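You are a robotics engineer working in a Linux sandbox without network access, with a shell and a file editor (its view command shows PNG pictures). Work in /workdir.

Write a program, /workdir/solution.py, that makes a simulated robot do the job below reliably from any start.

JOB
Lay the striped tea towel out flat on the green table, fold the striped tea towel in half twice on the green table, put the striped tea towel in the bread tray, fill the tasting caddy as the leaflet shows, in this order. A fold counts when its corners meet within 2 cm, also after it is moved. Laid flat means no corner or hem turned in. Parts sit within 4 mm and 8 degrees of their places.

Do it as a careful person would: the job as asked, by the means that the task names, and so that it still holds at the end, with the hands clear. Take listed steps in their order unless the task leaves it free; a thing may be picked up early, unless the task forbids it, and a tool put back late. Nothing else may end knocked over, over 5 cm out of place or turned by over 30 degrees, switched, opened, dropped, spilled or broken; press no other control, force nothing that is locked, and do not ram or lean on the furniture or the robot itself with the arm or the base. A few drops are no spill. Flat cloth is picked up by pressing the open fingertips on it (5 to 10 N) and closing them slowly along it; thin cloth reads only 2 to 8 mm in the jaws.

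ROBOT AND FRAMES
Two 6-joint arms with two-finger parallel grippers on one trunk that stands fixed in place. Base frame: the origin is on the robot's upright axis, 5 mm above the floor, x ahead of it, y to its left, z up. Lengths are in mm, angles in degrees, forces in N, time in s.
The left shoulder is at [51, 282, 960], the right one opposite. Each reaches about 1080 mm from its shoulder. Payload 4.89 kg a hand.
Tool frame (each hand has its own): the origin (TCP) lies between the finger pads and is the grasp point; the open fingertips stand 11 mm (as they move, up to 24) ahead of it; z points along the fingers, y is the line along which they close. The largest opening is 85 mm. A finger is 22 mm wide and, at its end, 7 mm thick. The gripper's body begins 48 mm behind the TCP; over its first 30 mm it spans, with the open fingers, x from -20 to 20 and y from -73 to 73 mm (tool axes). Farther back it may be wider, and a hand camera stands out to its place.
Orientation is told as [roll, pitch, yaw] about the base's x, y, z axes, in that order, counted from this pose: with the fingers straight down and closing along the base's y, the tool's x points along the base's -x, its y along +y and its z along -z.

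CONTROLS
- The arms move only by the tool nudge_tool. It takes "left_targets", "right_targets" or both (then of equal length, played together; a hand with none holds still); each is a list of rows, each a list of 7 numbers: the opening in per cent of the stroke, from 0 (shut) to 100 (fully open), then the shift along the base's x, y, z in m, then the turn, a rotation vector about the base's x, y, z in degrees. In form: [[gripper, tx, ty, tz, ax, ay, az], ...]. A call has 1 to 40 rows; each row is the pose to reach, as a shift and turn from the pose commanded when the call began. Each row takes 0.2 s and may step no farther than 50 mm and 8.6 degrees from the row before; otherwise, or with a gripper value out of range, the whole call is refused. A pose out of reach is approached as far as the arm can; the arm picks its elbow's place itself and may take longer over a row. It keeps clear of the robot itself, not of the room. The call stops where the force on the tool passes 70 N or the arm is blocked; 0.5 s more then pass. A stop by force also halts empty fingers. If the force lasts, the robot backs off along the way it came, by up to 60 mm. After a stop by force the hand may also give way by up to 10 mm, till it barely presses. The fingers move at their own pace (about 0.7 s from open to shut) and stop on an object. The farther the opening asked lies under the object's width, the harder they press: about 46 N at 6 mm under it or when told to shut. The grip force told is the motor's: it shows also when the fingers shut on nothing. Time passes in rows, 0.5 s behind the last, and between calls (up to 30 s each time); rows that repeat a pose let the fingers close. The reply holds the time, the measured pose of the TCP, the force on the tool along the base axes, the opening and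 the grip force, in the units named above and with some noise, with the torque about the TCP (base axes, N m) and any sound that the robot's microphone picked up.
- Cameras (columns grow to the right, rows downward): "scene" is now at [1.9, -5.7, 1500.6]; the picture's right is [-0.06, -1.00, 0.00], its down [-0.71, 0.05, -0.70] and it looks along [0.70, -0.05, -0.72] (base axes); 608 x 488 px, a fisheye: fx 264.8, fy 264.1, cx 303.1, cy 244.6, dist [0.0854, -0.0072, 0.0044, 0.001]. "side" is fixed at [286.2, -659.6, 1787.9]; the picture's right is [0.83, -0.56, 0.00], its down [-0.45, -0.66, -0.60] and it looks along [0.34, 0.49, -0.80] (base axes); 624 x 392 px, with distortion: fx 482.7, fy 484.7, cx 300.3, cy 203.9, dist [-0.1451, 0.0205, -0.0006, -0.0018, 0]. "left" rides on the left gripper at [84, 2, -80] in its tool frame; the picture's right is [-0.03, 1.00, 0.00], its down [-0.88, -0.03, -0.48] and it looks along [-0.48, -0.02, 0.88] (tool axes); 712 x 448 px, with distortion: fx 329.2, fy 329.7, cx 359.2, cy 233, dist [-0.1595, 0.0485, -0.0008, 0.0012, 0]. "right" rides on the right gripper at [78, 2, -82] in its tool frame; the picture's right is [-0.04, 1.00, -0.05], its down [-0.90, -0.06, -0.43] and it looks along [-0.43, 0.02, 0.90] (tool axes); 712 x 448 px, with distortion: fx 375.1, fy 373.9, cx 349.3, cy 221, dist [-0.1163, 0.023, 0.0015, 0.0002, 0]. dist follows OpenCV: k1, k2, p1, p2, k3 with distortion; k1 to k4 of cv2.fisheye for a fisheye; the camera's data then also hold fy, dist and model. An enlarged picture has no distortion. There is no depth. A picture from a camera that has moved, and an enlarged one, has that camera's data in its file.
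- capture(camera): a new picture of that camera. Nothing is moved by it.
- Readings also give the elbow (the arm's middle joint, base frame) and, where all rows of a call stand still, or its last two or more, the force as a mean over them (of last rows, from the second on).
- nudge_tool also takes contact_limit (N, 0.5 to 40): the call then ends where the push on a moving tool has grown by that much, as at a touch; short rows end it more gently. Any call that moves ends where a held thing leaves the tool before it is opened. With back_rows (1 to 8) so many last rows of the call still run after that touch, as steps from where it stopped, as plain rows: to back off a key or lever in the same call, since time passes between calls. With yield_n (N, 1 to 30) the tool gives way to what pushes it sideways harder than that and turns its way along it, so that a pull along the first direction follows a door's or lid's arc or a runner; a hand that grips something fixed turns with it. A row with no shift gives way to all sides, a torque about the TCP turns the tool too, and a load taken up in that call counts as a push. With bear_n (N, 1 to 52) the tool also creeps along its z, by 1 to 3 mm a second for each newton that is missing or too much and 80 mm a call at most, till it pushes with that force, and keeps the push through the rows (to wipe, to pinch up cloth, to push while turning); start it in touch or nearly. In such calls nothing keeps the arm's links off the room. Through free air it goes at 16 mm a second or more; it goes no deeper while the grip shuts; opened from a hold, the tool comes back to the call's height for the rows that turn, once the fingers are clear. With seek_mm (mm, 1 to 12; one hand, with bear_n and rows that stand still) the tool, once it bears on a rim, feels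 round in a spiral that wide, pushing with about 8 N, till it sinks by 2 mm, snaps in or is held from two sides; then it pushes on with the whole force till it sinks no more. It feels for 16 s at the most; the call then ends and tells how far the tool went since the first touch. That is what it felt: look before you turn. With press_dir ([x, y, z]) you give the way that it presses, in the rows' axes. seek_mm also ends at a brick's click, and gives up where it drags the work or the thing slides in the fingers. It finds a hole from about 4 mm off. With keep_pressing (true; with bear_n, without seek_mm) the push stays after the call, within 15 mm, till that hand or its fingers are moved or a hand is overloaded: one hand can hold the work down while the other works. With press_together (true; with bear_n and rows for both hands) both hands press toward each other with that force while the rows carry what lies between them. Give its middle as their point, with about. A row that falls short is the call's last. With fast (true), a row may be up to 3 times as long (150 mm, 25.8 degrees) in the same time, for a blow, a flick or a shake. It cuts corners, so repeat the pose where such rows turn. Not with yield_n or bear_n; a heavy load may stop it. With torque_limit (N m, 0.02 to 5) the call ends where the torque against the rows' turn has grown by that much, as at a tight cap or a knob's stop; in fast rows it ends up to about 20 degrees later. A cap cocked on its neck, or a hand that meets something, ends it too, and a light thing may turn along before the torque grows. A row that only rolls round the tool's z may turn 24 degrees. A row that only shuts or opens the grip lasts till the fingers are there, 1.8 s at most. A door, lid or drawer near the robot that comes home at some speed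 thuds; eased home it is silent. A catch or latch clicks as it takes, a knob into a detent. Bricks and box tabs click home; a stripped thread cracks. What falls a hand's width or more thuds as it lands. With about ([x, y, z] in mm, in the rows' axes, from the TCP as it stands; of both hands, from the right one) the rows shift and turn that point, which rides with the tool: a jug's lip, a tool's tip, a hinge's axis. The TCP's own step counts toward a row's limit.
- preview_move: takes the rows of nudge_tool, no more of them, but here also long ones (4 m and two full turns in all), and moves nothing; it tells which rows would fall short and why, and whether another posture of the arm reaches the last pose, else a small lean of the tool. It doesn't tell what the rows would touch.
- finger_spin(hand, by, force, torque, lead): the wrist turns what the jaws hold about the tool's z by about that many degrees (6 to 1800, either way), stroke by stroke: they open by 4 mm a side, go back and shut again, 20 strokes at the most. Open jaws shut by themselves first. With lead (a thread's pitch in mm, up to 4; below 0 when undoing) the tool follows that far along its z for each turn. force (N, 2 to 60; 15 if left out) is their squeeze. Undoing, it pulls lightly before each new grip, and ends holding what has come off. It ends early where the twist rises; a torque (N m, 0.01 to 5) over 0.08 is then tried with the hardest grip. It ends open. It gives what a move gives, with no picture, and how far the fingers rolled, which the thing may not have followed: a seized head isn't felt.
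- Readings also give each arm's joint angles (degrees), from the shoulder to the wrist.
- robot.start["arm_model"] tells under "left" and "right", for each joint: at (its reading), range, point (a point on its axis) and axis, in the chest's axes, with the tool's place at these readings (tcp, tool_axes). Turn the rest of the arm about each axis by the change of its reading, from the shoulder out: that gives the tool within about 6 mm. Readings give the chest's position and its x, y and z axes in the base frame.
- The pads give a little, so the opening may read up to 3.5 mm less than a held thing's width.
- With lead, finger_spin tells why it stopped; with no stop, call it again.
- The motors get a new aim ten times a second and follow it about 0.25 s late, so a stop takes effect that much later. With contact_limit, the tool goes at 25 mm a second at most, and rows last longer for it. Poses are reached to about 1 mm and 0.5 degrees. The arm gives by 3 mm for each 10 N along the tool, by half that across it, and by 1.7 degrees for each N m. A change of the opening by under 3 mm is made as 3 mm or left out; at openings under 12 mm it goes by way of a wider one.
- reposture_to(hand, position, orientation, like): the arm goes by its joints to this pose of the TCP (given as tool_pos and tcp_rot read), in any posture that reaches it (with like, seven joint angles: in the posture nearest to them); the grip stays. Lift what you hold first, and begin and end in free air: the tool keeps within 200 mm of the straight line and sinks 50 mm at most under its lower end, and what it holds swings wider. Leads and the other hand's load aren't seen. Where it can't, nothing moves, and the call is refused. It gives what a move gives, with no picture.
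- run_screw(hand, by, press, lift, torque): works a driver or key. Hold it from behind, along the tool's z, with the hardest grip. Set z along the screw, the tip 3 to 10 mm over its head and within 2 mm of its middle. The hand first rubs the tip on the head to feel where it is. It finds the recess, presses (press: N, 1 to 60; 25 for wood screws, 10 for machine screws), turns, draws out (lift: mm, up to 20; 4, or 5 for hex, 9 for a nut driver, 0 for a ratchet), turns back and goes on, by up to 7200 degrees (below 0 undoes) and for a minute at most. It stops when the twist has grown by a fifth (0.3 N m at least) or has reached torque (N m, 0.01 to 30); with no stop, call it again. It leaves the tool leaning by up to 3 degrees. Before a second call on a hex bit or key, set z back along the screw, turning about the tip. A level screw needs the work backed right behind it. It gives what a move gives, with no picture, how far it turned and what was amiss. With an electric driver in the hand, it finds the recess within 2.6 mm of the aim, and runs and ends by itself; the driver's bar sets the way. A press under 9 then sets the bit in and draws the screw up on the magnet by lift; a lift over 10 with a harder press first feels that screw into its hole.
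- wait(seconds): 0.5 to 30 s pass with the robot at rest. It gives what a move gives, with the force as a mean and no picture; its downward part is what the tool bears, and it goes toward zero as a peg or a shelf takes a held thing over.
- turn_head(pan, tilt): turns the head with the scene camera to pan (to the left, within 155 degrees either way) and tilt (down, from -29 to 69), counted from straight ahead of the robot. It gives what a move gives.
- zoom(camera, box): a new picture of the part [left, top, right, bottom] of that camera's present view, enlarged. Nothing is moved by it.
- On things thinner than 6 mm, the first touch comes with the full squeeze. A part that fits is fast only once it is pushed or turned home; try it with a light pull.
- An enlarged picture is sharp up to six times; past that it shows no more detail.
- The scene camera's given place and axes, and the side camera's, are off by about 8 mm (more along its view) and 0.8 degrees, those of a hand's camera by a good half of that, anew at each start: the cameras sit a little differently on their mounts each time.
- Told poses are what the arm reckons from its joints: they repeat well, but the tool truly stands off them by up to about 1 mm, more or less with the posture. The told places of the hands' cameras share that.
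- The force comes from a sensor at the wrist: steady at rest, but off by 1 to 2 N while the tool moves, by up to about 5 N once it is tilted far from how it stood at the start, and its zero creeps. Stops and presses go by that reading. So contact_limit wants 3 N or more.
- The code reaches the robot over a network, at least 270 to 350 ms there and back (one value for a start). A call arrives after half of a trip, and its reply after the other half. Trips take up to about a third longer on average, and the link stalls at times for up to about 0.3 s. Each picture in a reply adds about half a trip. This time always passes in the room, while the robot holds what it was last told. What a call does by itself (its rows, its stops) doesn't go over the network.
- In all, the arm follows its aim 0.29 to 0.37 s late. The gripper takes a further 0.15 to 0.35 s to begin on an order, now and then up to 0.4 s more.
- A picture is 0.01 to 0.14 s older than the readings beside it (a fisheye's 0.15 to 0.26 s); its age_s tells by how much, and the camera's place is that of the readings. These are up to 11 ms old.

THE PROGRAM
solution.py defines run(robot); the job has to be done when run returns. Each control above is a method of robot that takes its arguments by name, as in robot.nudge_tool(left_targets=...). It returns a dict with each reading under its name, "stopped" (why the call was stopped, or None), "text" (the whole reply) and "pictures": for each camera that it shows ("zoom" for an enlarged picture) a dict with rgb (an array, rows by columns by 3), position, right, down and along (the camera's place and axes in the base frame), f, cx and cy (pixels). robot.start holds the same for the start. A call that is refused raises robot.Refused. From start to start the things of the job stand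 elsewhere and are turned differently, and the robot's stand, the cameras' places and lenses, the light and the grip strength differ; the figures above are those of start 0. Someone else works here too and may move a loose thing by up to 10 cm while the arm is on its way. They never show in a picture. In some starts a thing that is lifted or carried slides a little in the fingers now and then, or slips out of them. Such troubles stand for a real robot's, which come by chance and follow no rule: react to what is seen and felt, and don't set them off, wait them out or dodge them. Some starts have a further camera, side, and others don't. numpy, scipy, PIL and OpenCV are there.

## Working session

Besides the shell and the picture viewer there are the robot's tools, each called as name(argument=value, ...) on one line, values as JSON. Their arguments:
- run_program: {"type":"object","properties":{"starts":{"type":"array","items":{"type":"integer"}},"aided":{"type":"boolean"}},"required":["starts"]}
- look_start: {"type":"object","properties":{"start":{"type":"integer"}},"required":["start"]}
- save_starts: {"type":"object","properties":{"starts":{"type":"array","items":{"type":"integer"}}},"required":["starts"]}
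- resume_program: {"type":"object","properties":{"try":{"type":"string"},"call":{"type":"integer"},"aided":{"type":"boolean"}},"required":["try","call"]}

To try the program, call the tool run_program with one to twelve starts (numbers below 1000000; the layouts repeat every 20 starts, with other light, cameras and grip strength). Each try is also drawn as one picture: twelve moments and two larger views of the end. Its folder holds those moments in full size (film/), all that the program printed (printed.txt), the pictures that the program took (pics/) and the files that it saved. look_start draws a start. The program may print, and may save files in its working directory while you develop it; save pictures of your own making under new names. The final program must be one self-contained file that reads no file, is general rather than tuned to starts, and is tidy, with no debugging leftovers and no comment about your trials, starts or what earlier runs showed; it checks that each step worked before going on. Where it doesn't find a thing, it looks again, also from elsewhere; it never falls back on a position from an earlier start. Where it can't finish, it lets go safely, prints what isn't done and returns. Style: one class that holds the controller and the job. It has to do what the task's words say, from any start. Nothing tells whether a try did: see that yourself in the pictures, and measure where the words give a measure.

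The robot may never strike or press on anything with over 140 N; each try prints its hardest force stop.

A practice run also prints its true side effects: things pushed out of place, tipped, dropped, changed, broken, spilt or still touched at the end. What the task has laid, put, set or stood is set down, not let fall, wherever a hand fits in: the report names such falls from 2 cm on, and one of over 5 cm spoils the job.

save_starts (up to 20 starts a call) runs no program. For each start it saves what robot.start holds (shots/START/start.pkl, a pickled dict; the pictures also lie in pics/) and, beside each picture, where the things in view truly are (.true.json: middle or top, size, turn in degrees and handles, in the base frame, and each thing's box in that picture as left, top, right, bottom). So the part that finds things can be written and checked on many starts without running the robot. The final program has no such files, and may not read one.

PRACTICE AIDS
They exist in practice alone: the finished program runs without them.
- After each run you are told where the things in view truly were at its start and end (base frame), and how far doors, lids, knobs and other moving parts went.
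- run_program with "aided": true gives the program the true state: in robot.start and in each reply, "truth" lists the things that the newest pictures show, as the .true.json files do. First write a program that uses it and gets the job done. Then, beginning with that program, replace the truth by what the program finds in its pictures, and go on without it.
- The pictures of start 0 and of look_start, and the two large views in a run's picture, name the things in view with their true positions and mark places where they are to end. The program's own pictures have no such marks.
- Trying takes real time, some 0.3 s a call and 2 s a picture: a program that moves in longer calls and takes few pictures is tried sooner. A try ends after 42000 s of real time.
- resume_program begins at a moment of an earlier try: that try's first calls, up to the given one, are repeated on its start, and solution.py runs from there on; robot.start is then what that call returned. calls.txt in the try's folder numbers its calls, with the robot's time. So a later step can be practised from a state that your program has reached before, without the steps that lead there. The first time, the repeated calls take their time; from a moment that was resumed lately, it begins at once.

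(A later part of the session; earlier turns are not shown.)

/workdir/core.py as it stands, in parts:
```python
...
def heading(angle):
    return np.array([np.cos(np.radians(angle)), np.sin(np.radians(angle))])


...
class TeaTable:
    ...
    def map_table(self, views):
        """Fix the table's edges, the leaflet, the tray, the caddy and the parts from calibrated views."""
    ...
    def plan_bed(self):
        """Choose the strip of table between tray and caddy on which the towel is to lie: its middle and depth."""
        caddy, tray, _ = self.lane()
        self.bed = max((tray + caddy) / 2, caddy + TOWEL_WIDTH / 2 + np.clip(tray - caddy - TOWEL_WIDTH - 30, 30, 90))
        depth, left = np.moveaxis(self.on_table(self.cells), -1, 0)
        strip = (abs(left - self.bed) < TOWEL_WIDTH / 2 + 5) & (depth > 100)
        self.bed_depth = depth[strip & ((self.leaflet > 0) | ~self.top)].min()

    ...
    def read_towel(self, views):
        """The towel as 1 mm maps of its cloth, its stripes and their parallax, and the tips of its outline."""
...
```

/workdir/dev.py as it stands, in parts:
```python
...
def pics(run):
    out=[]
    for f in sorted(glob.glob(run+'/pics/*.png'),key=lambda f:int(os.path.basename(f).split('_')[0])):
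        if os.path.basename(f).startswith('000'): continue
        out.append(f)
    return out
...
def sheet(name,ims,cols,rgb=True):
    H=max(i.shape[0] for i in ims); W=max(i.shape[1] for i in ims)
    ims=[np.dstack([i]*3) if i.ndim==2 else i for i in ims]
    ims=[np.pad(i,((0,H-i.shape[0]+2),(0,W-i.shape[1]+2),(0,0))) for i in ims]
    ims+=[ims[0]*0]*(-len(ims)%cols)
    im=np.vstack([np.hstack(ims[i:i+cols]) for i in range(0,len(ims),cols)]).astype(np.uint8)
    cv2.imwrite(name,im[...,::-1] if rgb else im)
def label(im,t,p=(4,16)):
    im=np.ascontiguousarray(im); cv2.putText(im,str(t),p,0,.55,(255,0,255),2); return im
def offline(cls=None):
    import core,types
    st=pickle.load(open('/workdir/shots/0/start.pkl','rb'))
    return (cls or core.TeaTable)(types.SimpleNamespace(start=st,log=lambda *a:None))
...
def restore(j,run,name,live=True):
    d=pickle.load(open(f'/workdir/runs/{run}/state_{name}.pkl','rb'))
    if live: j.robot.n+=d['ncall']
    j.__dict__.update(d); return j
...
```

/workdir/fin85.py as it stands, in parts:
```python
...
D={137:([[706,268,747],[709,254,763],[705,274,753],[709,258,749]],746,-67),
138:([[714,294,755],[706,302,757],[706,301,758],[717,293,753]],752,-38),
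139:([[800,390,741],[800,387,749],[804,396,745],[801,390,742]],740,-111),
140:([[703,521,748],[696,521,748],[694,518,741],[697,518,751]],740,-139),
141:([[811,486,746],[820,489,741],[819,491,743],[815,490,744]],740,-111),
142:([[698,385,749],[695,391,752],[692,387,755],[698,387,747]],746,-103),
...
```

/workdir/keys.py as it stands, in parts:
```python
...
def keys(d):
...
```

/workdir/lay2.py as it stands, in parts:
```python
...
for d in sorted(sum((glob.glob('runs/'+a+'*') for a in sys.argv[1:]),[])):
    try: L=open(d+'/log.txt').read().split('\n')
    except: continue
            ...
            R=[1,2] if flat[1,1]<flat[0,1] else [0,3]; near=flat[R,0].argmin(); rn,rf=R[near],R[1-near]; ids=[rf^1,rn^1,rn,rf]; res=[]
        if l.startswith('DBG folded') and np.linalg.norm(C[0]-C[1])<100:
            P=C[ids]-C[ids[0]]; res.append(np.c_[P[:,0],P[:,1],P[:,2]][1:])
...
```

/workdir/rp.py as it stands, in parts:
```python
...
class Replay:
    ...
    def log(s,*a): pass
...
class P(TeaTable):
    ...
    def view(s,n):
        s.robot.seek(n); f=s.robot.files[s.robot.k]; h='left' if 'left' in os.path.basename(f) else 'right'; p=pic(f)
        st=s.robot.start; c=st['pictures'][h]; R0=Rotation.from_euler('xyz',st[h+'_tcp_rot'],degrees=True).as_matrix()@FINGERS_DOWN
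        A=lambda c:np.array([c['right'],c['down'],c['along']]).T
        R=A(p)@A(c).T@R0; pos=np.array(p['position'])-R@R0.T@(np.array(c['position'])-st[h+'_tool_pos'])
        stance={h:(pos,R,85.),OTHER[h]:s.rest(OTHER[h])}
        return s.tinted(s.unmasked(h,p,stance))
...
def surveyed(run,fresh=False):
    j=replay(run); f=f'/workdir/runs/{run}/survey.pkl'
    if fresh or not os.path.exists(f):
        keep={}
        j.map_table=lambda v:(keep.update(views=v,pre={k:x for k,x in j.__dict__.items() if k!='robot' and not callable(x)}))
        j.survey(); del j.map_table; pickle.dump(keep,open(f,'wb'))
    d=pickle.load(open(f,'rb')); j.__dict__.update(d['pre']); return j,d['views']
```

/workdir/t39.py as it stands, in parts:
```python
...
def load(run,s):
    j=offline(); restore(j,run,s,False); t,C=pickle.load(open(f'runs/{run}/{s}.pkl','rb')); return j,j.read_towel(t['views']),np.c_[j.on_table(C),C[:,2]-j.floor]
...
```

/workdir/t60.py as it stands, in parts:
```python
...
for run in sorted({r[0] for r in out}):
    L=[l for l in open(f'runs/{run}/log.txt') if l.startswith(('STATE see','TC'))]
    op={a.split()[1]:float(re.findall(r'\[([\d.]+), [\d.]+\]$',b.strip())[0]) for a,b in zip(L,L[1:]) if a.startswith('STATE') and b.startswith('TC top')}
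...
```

View /workdir/v/b.png

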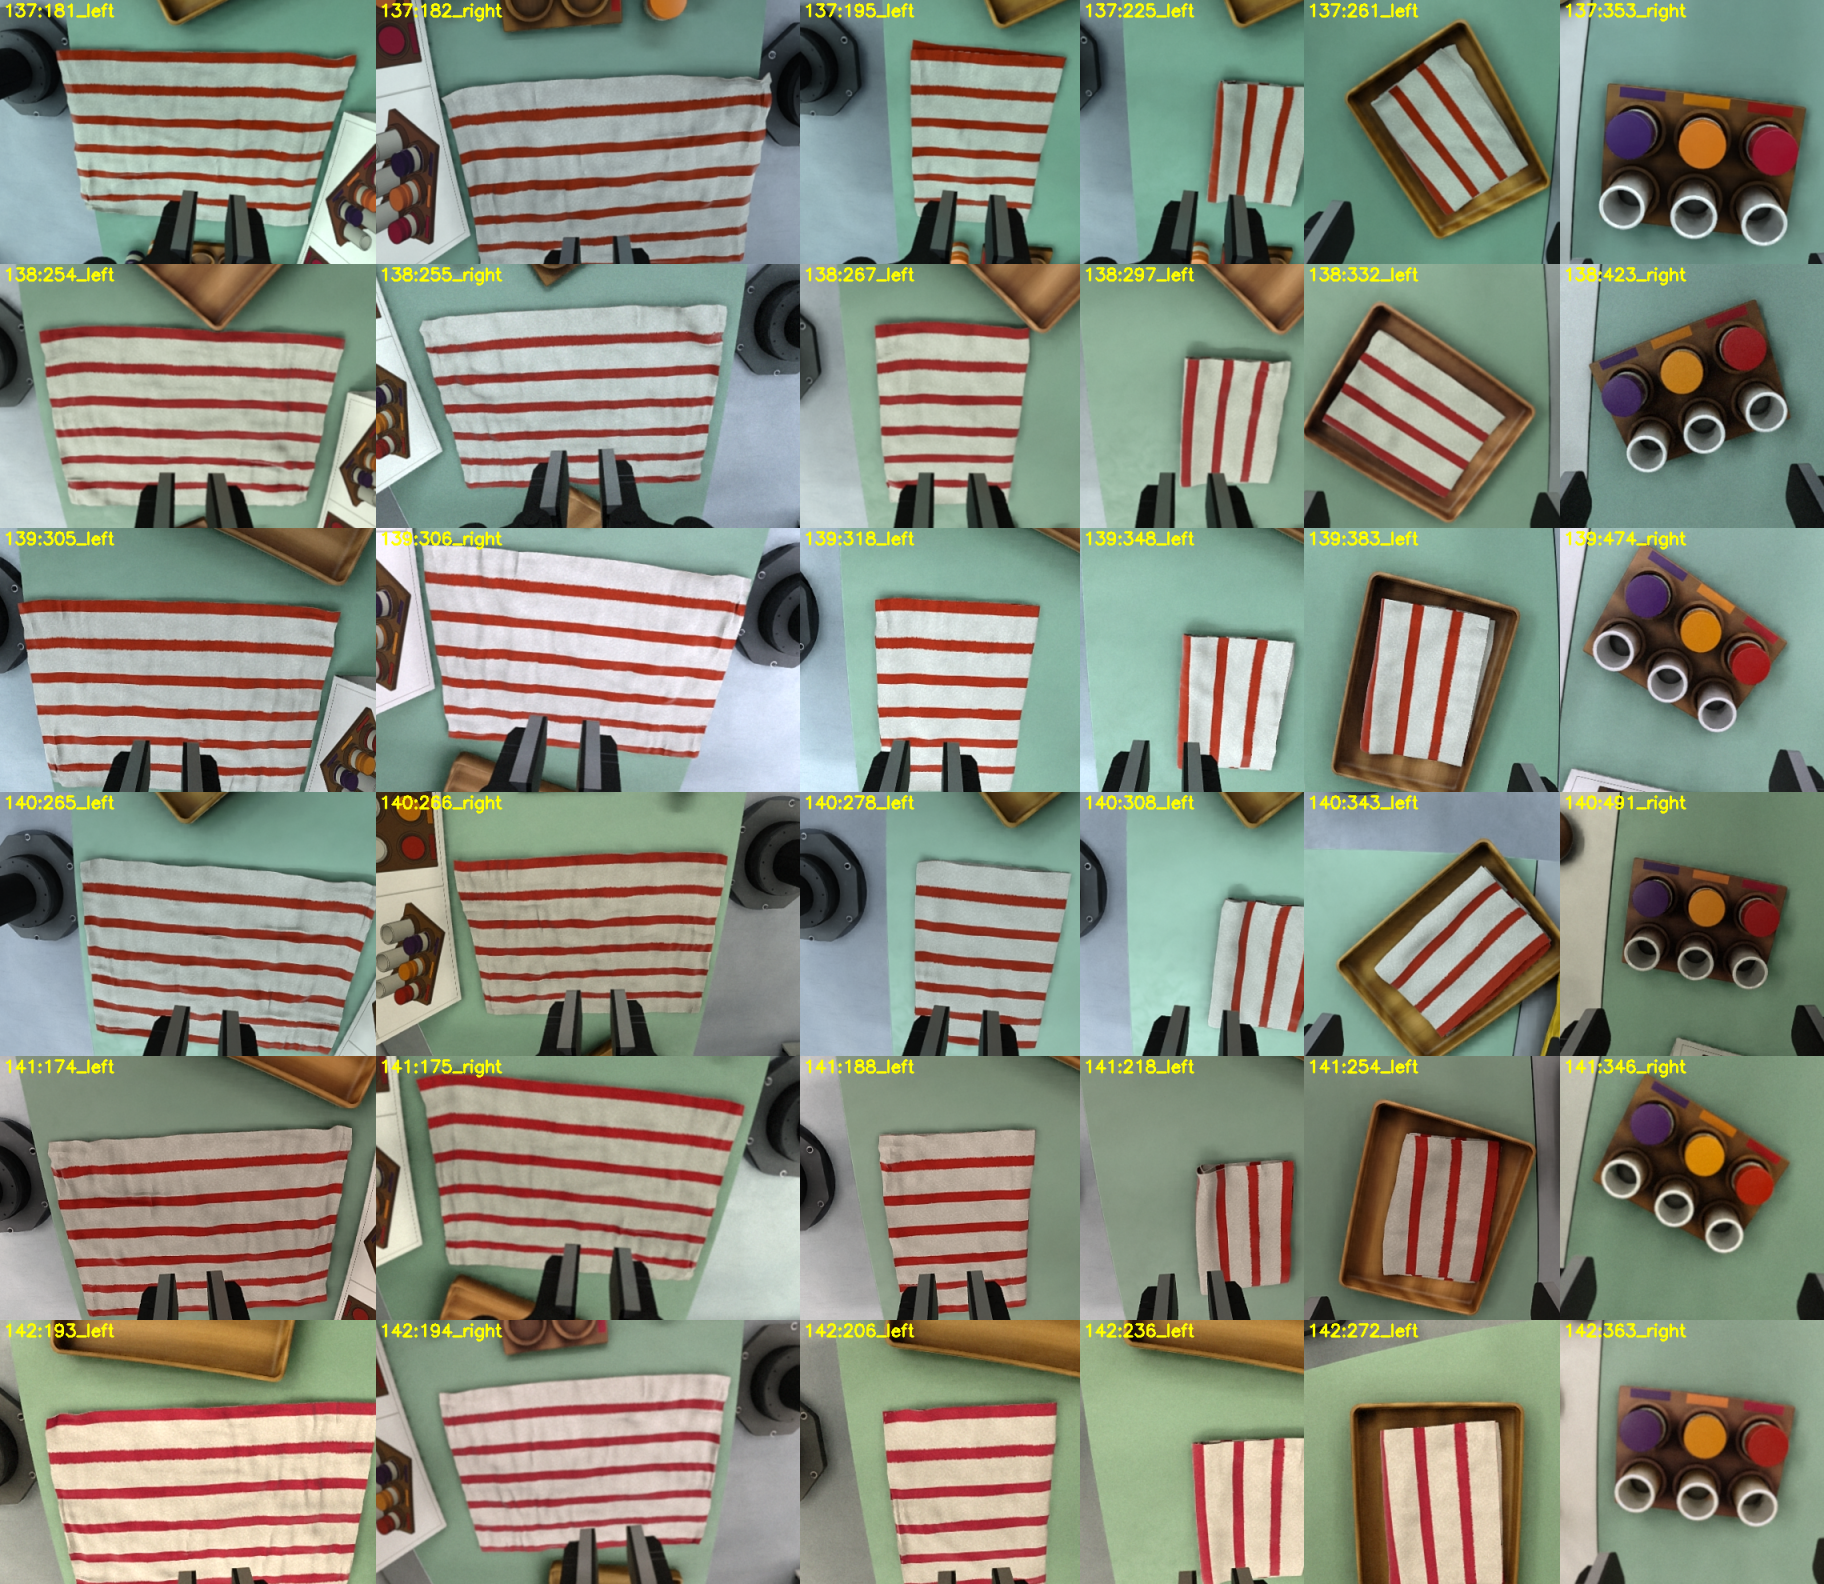

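View /workdir/v/a.png

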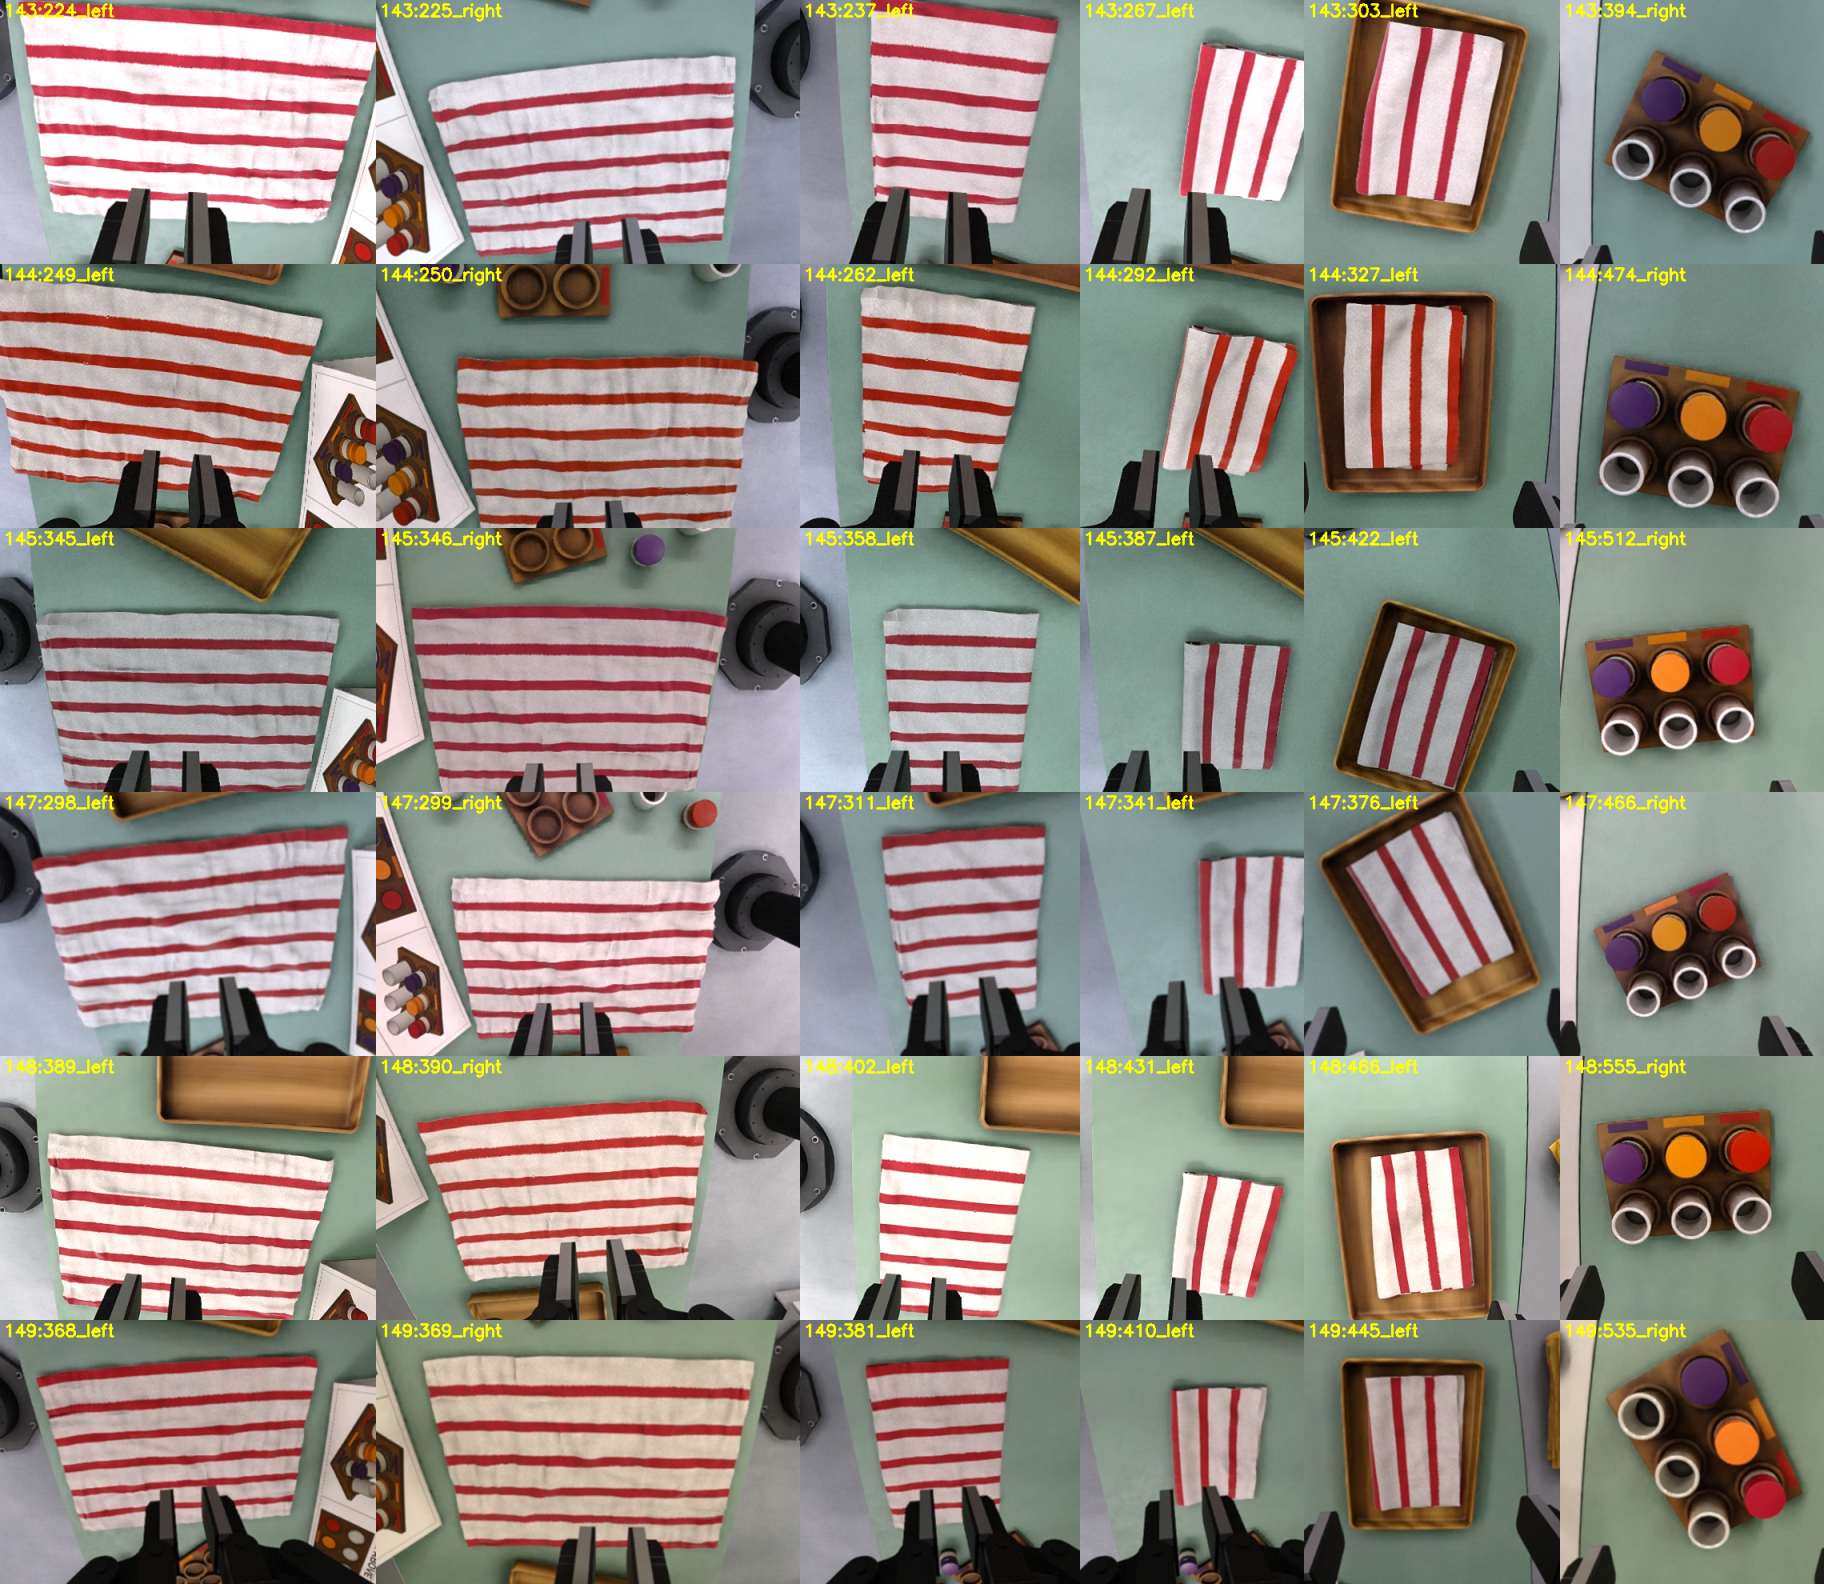

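save_starts(starts=[137,138,139,140,141,142,143,144,145,147,148,149])

```text
shots/137: start.pkl, pics/000_scene.true.json, pics/000_right.true.json, pics/000_left.true.json, pics/000_side.true.json
shots/138: start.pkl, pics/000_scene.true.json, pics/000_right.true.json, pics/000_left.true.json, pics/000_side.true.json
shots/139: start.pkl, pics/000_scene.true.json, pics/000_right.true.json, pics/000_left.true.json, pics/000_side.true.json
shots/140: start.pkl, pics/000_scene.true.json, pics/000_right.true.json, pics/000_left.true.json, pics/000_side.true.json
shots/141: start.pkl, pics/000_scene.true.json, pics/000_right.true.json, pics/000_left.true.json, pics/000_side.true.json
shots/142: start.pkl, pics/000_scene.true.json, pics/000_right.true.json, pics/000_left.true.json, pics/000_side.true.json
shots/143: start.pkl, pics/000_scene.true.json, pics/000_right.true.json, pics/000_left.true.json, pics/000_side.true.json
shots/144: start.pkl, pics/000_scene.true.json, pics/000_right.true.json, pics/000_left.true.json, pics/000_side.true.json
shots/145: start.pkl, pics/000_scene.true.json, pics/000_right.true.json, pics/000_left.true.json, pics/000_side.true.json
shots/147: start.pkl, pics/000_scene.true.json, pics/000_right.true.json, pics/000_left.true.json, pics/000_side.true.json
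shots/148: start.pkl, pics/000_scene.true.json, pics/000_right.true.json, pics/000_left.true.json, pics/000_side.true.json
shots/149: start.pkl, pics/000_scene.true.json, pics/000_right.true.json, pics/000_left.true.json, pics/000_side.true.json
```

```bash
cd /workdir && python3 - <<'EOF'
from dev import *
fs=[f for f in pics('runs/085_start140') if 'left' in os.path.basename(f) or 325<int(os.path.basename(f)[:3])<345]
ims=[label(cv2.resize(cv2.imread(f),(280,176),interpolation=cv2.INTER_AREA),os.path.basename(f)[:-4]) for f in fs]
sheet('v/a.png',ims,6,False)
EOF
cat src/d_towel.py | head -120
```

```text
# ---------------------------------------------------------------- the towel in pictures

TOWEL_LENGTH, TOWEL_WIDTH = 415.0, 285.0
TOWEL_SHAPE = 1.405  # length by width of its outline, at any size
STRIPE_PITCH, STRIPE_WIDTH = 47.5, 13.0
NAP = 5.0         # height of the cloth's face over the table
PINCH = 40.0      # opening from which the fingers gather cloth
HIGH = 450.0      # height at which the towel hangs free from two hands
WIDEST = 405.0    # span that leaves a diagonal just slack
OVERHANG = 26.0   # how far a hem is slid over the table's edge to be gripped
TIP_OVERHANGS = (35.0, 45.0, 65.0, 85.0)  # the same for a corner, at first and after each miss
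EDGE_LEAN = 48.0  # lean of the hand that grips it there
PACKET_GRIP = 0.35  # the folded towel is carried off its middle, or its loose corners would flop over
PRESS = {"bear_n": 10, "press_dir": [0, 0, -1]}


def tips(mask):
    """The convex points of an outline in a 1 mm map, as (point, bearing into the cloth, angle)."""
    line = ndimage.gaussian_filter1d(outline(mask), 1.5, axis=0, mode="wrap")
    back, on = (np.roll(line, shift, axis=0) - line for shift in (20, -20))
    first, second = (np.degrees(np.arctan2(v[:, 1], v[:, 0])) for v in (back, on))
    angle = (second - first) % 360
    peaks = np.flatnonzero((angle == ndimage.minimum_filter1d(angle, 25, mode="wrap")) & (angle < 168))
    return [(line[k], first[k] + angle[k] / 2, angle[k]) for k in peaks]


def match_corner(cloth, red, point, inward):
    """How well a tip looks like a true corner, with stripes along one hem, and the bearing of its short hem."""
    along, over = np.meshgrid(np.arange(-10.0, 38, 4), np.arange(-11.0, 58, 2))
    inside = (along > 0) & (over > 0)
    nearness = np.exp(-np.hypot(along, over) / 45)
    apexes = point + grid((-4, -4), (5, 5), 2).reshape(-1, 2)
    matches = []
    for red_hem, side, swing in itertools.product((True, False), (1, -1), range(-24, 25, 6)):
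        stripe = inside & ((over if red_hem else -over) % STRIPE_PITCH < STRIPE_WIDTH)
        long, short = inward + swing - side * 45, inward + swing + side * 45
        spots = apexes[:, None] + (along[..., None] * heading(long) + over[..., None] * heading(short)).reshape(-1, 2)
        has_cloth, has_red = (cv2.remap(image, spots.astype(np.float32), None, cv2.INTER_LINEAR) for image in (cloth, red))
        likeness = 1.0
        for region, seen in ((along < 0, 1 - has_cloth), (over < 0, 1 - has_cloth), (stripe, has_red),
                             (inside & ~stripe, has_cloth * (1 - has_red))):
            weights = (region * nearness).ravel()
            likeness = likeness * (seen @ weights) / weights.sum()
        matches.append((float(likeness.max()), short))
    return max(matches)


def quadrangle(mask):
    """The corners of the four straight lines that an outline follows best."""
    line = outline(mask)
    corners = cv2.boxPoints(cv2.minAreaRect(line)).astype(float)
    for _ in range(2):
        sides = []
        for a, b in zip(corners, np.roll(corners, -1, axis=0)):
            along, off = placed(line - a, 0.0, -bearing(b - a)).T
            near = line[(abs(along / dist(a, b) - 0.5) < 0.45) & (abs(off) < 40)]
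            sides.append(cv2.fitLine(near if len(near) > 5 else np.float32([a, b]), cv2.DIST_L1, 0, 0.01, 0.001)[:, 0])
        normals = [np.array([across(side[:2]) for side in pair]) for pair in zip(np.roll(sides, 1, axis=0), sides)]
        corners = np.array([np.linalg.lstsq(n, [n[0] @ a[2:], n[1] @ b[2:]], rcond=None)[0]
                            for n, a, b in zip(normals, np.roll(sides, 1, axis=0), sides)], float)
    return np.clip(corners, 0, len(mask))


def hem_point(towel, inside, direction):
    """Where a straight way from a point inside leaves the cloth."""
    line, cloth = along_line(towel, "mask", inside, inside + 300 * direction)
    return line[np.argmax(cloth < 0.5)]


def skew(corners):
    """By how much a quadrangle is out of square; below 0 where the diagonal from corner 1 to 3 is the shorter."""
    a, b, c, d = corners
    return wrap(bearing(c + d - a - b) + 90 - bearing(a + d - b - c), 180)


def read_tips(mask, red, low):
    """The tips of the towel's outline, each with the bearings of the cloth behind it and of its short hem."""
    cloth, found = np.argwhere(mask)[:, ::-1], []
    for point, inward, angle in tips(mask):
        likeness, short = match_corner(mask.astype(np.float32), red, point, inward)
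        behind = cloth[np.linalg.norm(cloth - point, axis=1) < 55].mean(axis=0)
        found.append({"point": low + point, "inward": bearing(behind - point), "angle": angle,
                      "likeness": likeness, "short": short})
    return found


def stripe_hull(mask, red, depth):
    """The cloth before the table's edge, which is told from the floor by its stripes only."""
    stripes = ndimage.binary_propagation(red & mask & (depth < 30), mask=red & (depth < 30))
    hull = np.zeros(mask.shape, np.uint8)
    if (stripes & (depth < 0)).any():
        cv2.fillConvexPoly(hull, cv2.convexHull(np.int32(np.argwhere(stripes)[:, ::-1])), 1)
    return (hull > 0) & (depth < 5)


def cloth_points(towel, margin=0):
    """The points of the table that the towel covers, so far inside its outline."""
    return towel["low"] + np.argwhere(shrink(towel["mask"], margin))[:, ::-1]


def along_line(towel, layer, start, end):
    """The points of a line, and what one of the towel's maps holds there."""
    line = np.linspace(start, end, int(dist(start, end)) + 2)
    return line, cv2.remap(towel[layer].astype(np.float32), np.float32([line - towel["low"]]), None, cv2.INTER_LINEAR)[0]


def side_lengths(corners):
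    """The lengths of a quadrangle's left and right side, and of its near and far side."""
    a, b, c, d = corners
    return np.array([[dist(a, d), dist(b, c)], [dist(a, b), dist(d, c)]])


def with_hems(corners):
    """A quadrangle's corners, each with the directions of its short and its long hem."""
    return [(corner, unit(corners[k ^ 1] - corner), unit(corners[3 - k] - corner)) for k, corner in enumerate(corners)]
```

View /workdir/v/a.png

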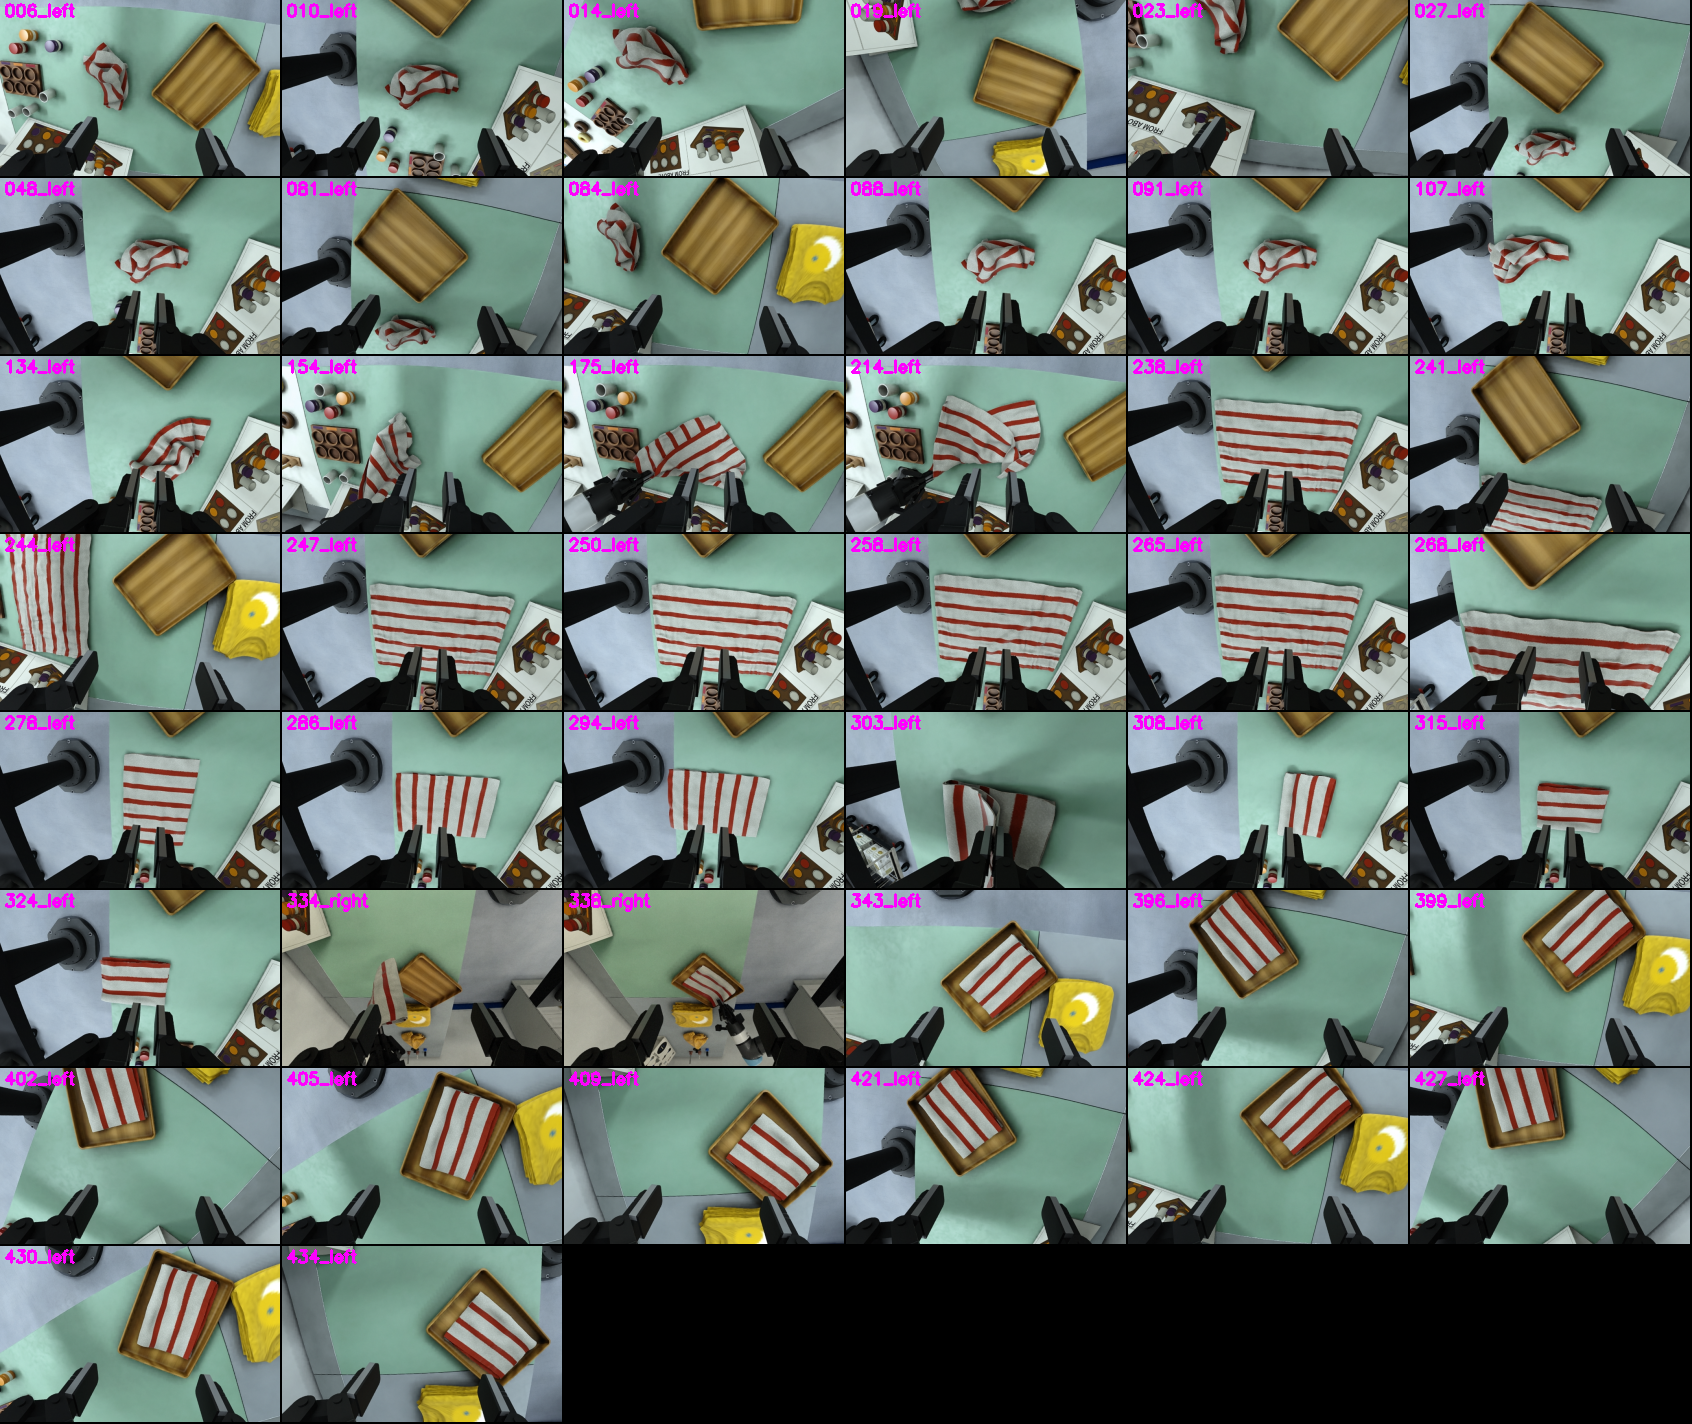

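```bash
cd /workdir && cat > t91.py <<'EOF'
"""dataset: flat, fold 1, fold 2 readings with true corner offsets"""
from rp import *
import re
from keys import keys
from fin import D
from fin85 import D as D2
D.update(D2)
D.update({126:([[639.0, 388.0, 748.0], [641.0, 389.0, 743.0], [639.0, 391.0, 745.0], [641.0, 387.0, 746.0]],742,-92),
130:([[792.0, 375.0, 745.0], [790.0, 367.0, 757.0], [793.0, 377.0, 748.0], [791.0, 373.0, 746.0]],743,-99),
132:([[688.0, 476.0, 745.0], [681.0, 468.0, 759.0], [681.0, 476.0, 752.0], [685.0, 472.0, 749.0]],745,-97),
133:([[724.0, 412.0, 754.0], [713.0, 396.0, 763.0], [724.0, 410.0, 762.0], [721.0, 402.0, 759.0]],753,-109)})
os.makedirs('ds',exist_ok=True)
def st(j): return {k:v for k,v in j.__dict__.items() if k!='robot' and not callable(v)}
if sys.argv[1]=='aided':
  for d in sorted(sum((glob.glob('runs/'+a+'*') for a in ('058','059','073')),[])):
    cur=None; k=0
    for l in open(d+'/log.txt'):
        if l.startswith('STATE see'): name=l.split()[1]
        if l.startswith('DBG up'): cur=[name]
        if l.startswith('DBG folded') and cur:
            cur.append(name); T=[]; Cs=[]
            j=restore(offline(),d[5:],cur[0],False)
            for n in cur:
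                v,C=pickle.load(open(f'{d}/{n}.pkl','rb')); T.append(j.read_towel(v['views'])); Cs.append(C)
            flat=Cs[0]; R=[1,2] if flat[1,1]<flat[0,1] else [0,3]; near=flat[R,0].argmin(); rn,rf=R[near],R[1-near]; ids=[rf^1,rn^1,rn,rf]
            pickle.dump({'j':st(j),'T':T,'C':[C[ids] for C in Cs],'ids':ids},open(f'ds/{d[5:]}_{cur[0]}.pkl','wb'))
else:
  for s,(C,z,a) in D.items():
    run=f"{'066' if s<103 else '083' if s<137 else '085'}_start{s}"
    if os.path.exists(f'ds/{run}.pkl'): continue
    try:
        j,views=surveyed(run,True); j.map_table(views); j.plan_bed(); j.parts=[]
        C=np.array(C,float); t=np.radians(a+90); b=np.argmin(C[:,2]); ids=[b,3-b,(3-b)^1,b^1]; P=C[ids]-C[b]
        j.tray=(j.tray[0]+40*heading(j.ahead+90),*j.tray[1:])
        K=[int(os.path.basename(f)[:3]) for f in keys('runs/'+run)]
        T=[j.read_towel([j.view(n),j.view(n+1)]) for n in (K[0],K[2],K[3])]
        pickle.dump({'j':st(j),'T':T,'ids':ids,'P':np.c_[P[:,:2]@[-np.sin(t),np.cos(t)],-P[:,:2]@[np.cos(t),np.sin(t)],P[:,2]]},open(f'ds/{run}.pkl','wb'))
    except Exception as e: print(run,repr(e))
EOF
(python3 t91.py aided > t91a.log 2>&1 &) ; timeout 560 python3 t91.py un; cat t91a.log; ls ds | wc -l
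```

```text
Traceback (most recent call last):
  File "/workdir/t91.py", line 24, in <module>
    v,C=pickle.load(open(f'{d}/{n}.pkl','rb')); T.append(j.read_towel(v['views'])); Cs.append(C)
                                                         ~~~~~~~~~~~~^^^^^^^^^^^^
  File "/workdir/core.py", line 1651, in read_towel
    free = (self.top & ~grow(self.relief(self.parts) > 0, 1))[self.cell_of(points)]
                             ~~~~~~~~~~~^^^^^^^^^^^^
  File "/workdir/core.py", line 1083, in relief
    heights = np.maximum(self.leaflet, (beside > 15) * self.neighbours)
                                       ~~~~~~~~~~~~~~^~~~~~~~~~~~~~~~~
TypeError: unsupported operand type(s) for *: 'bool' and 'NoneType'
19
```

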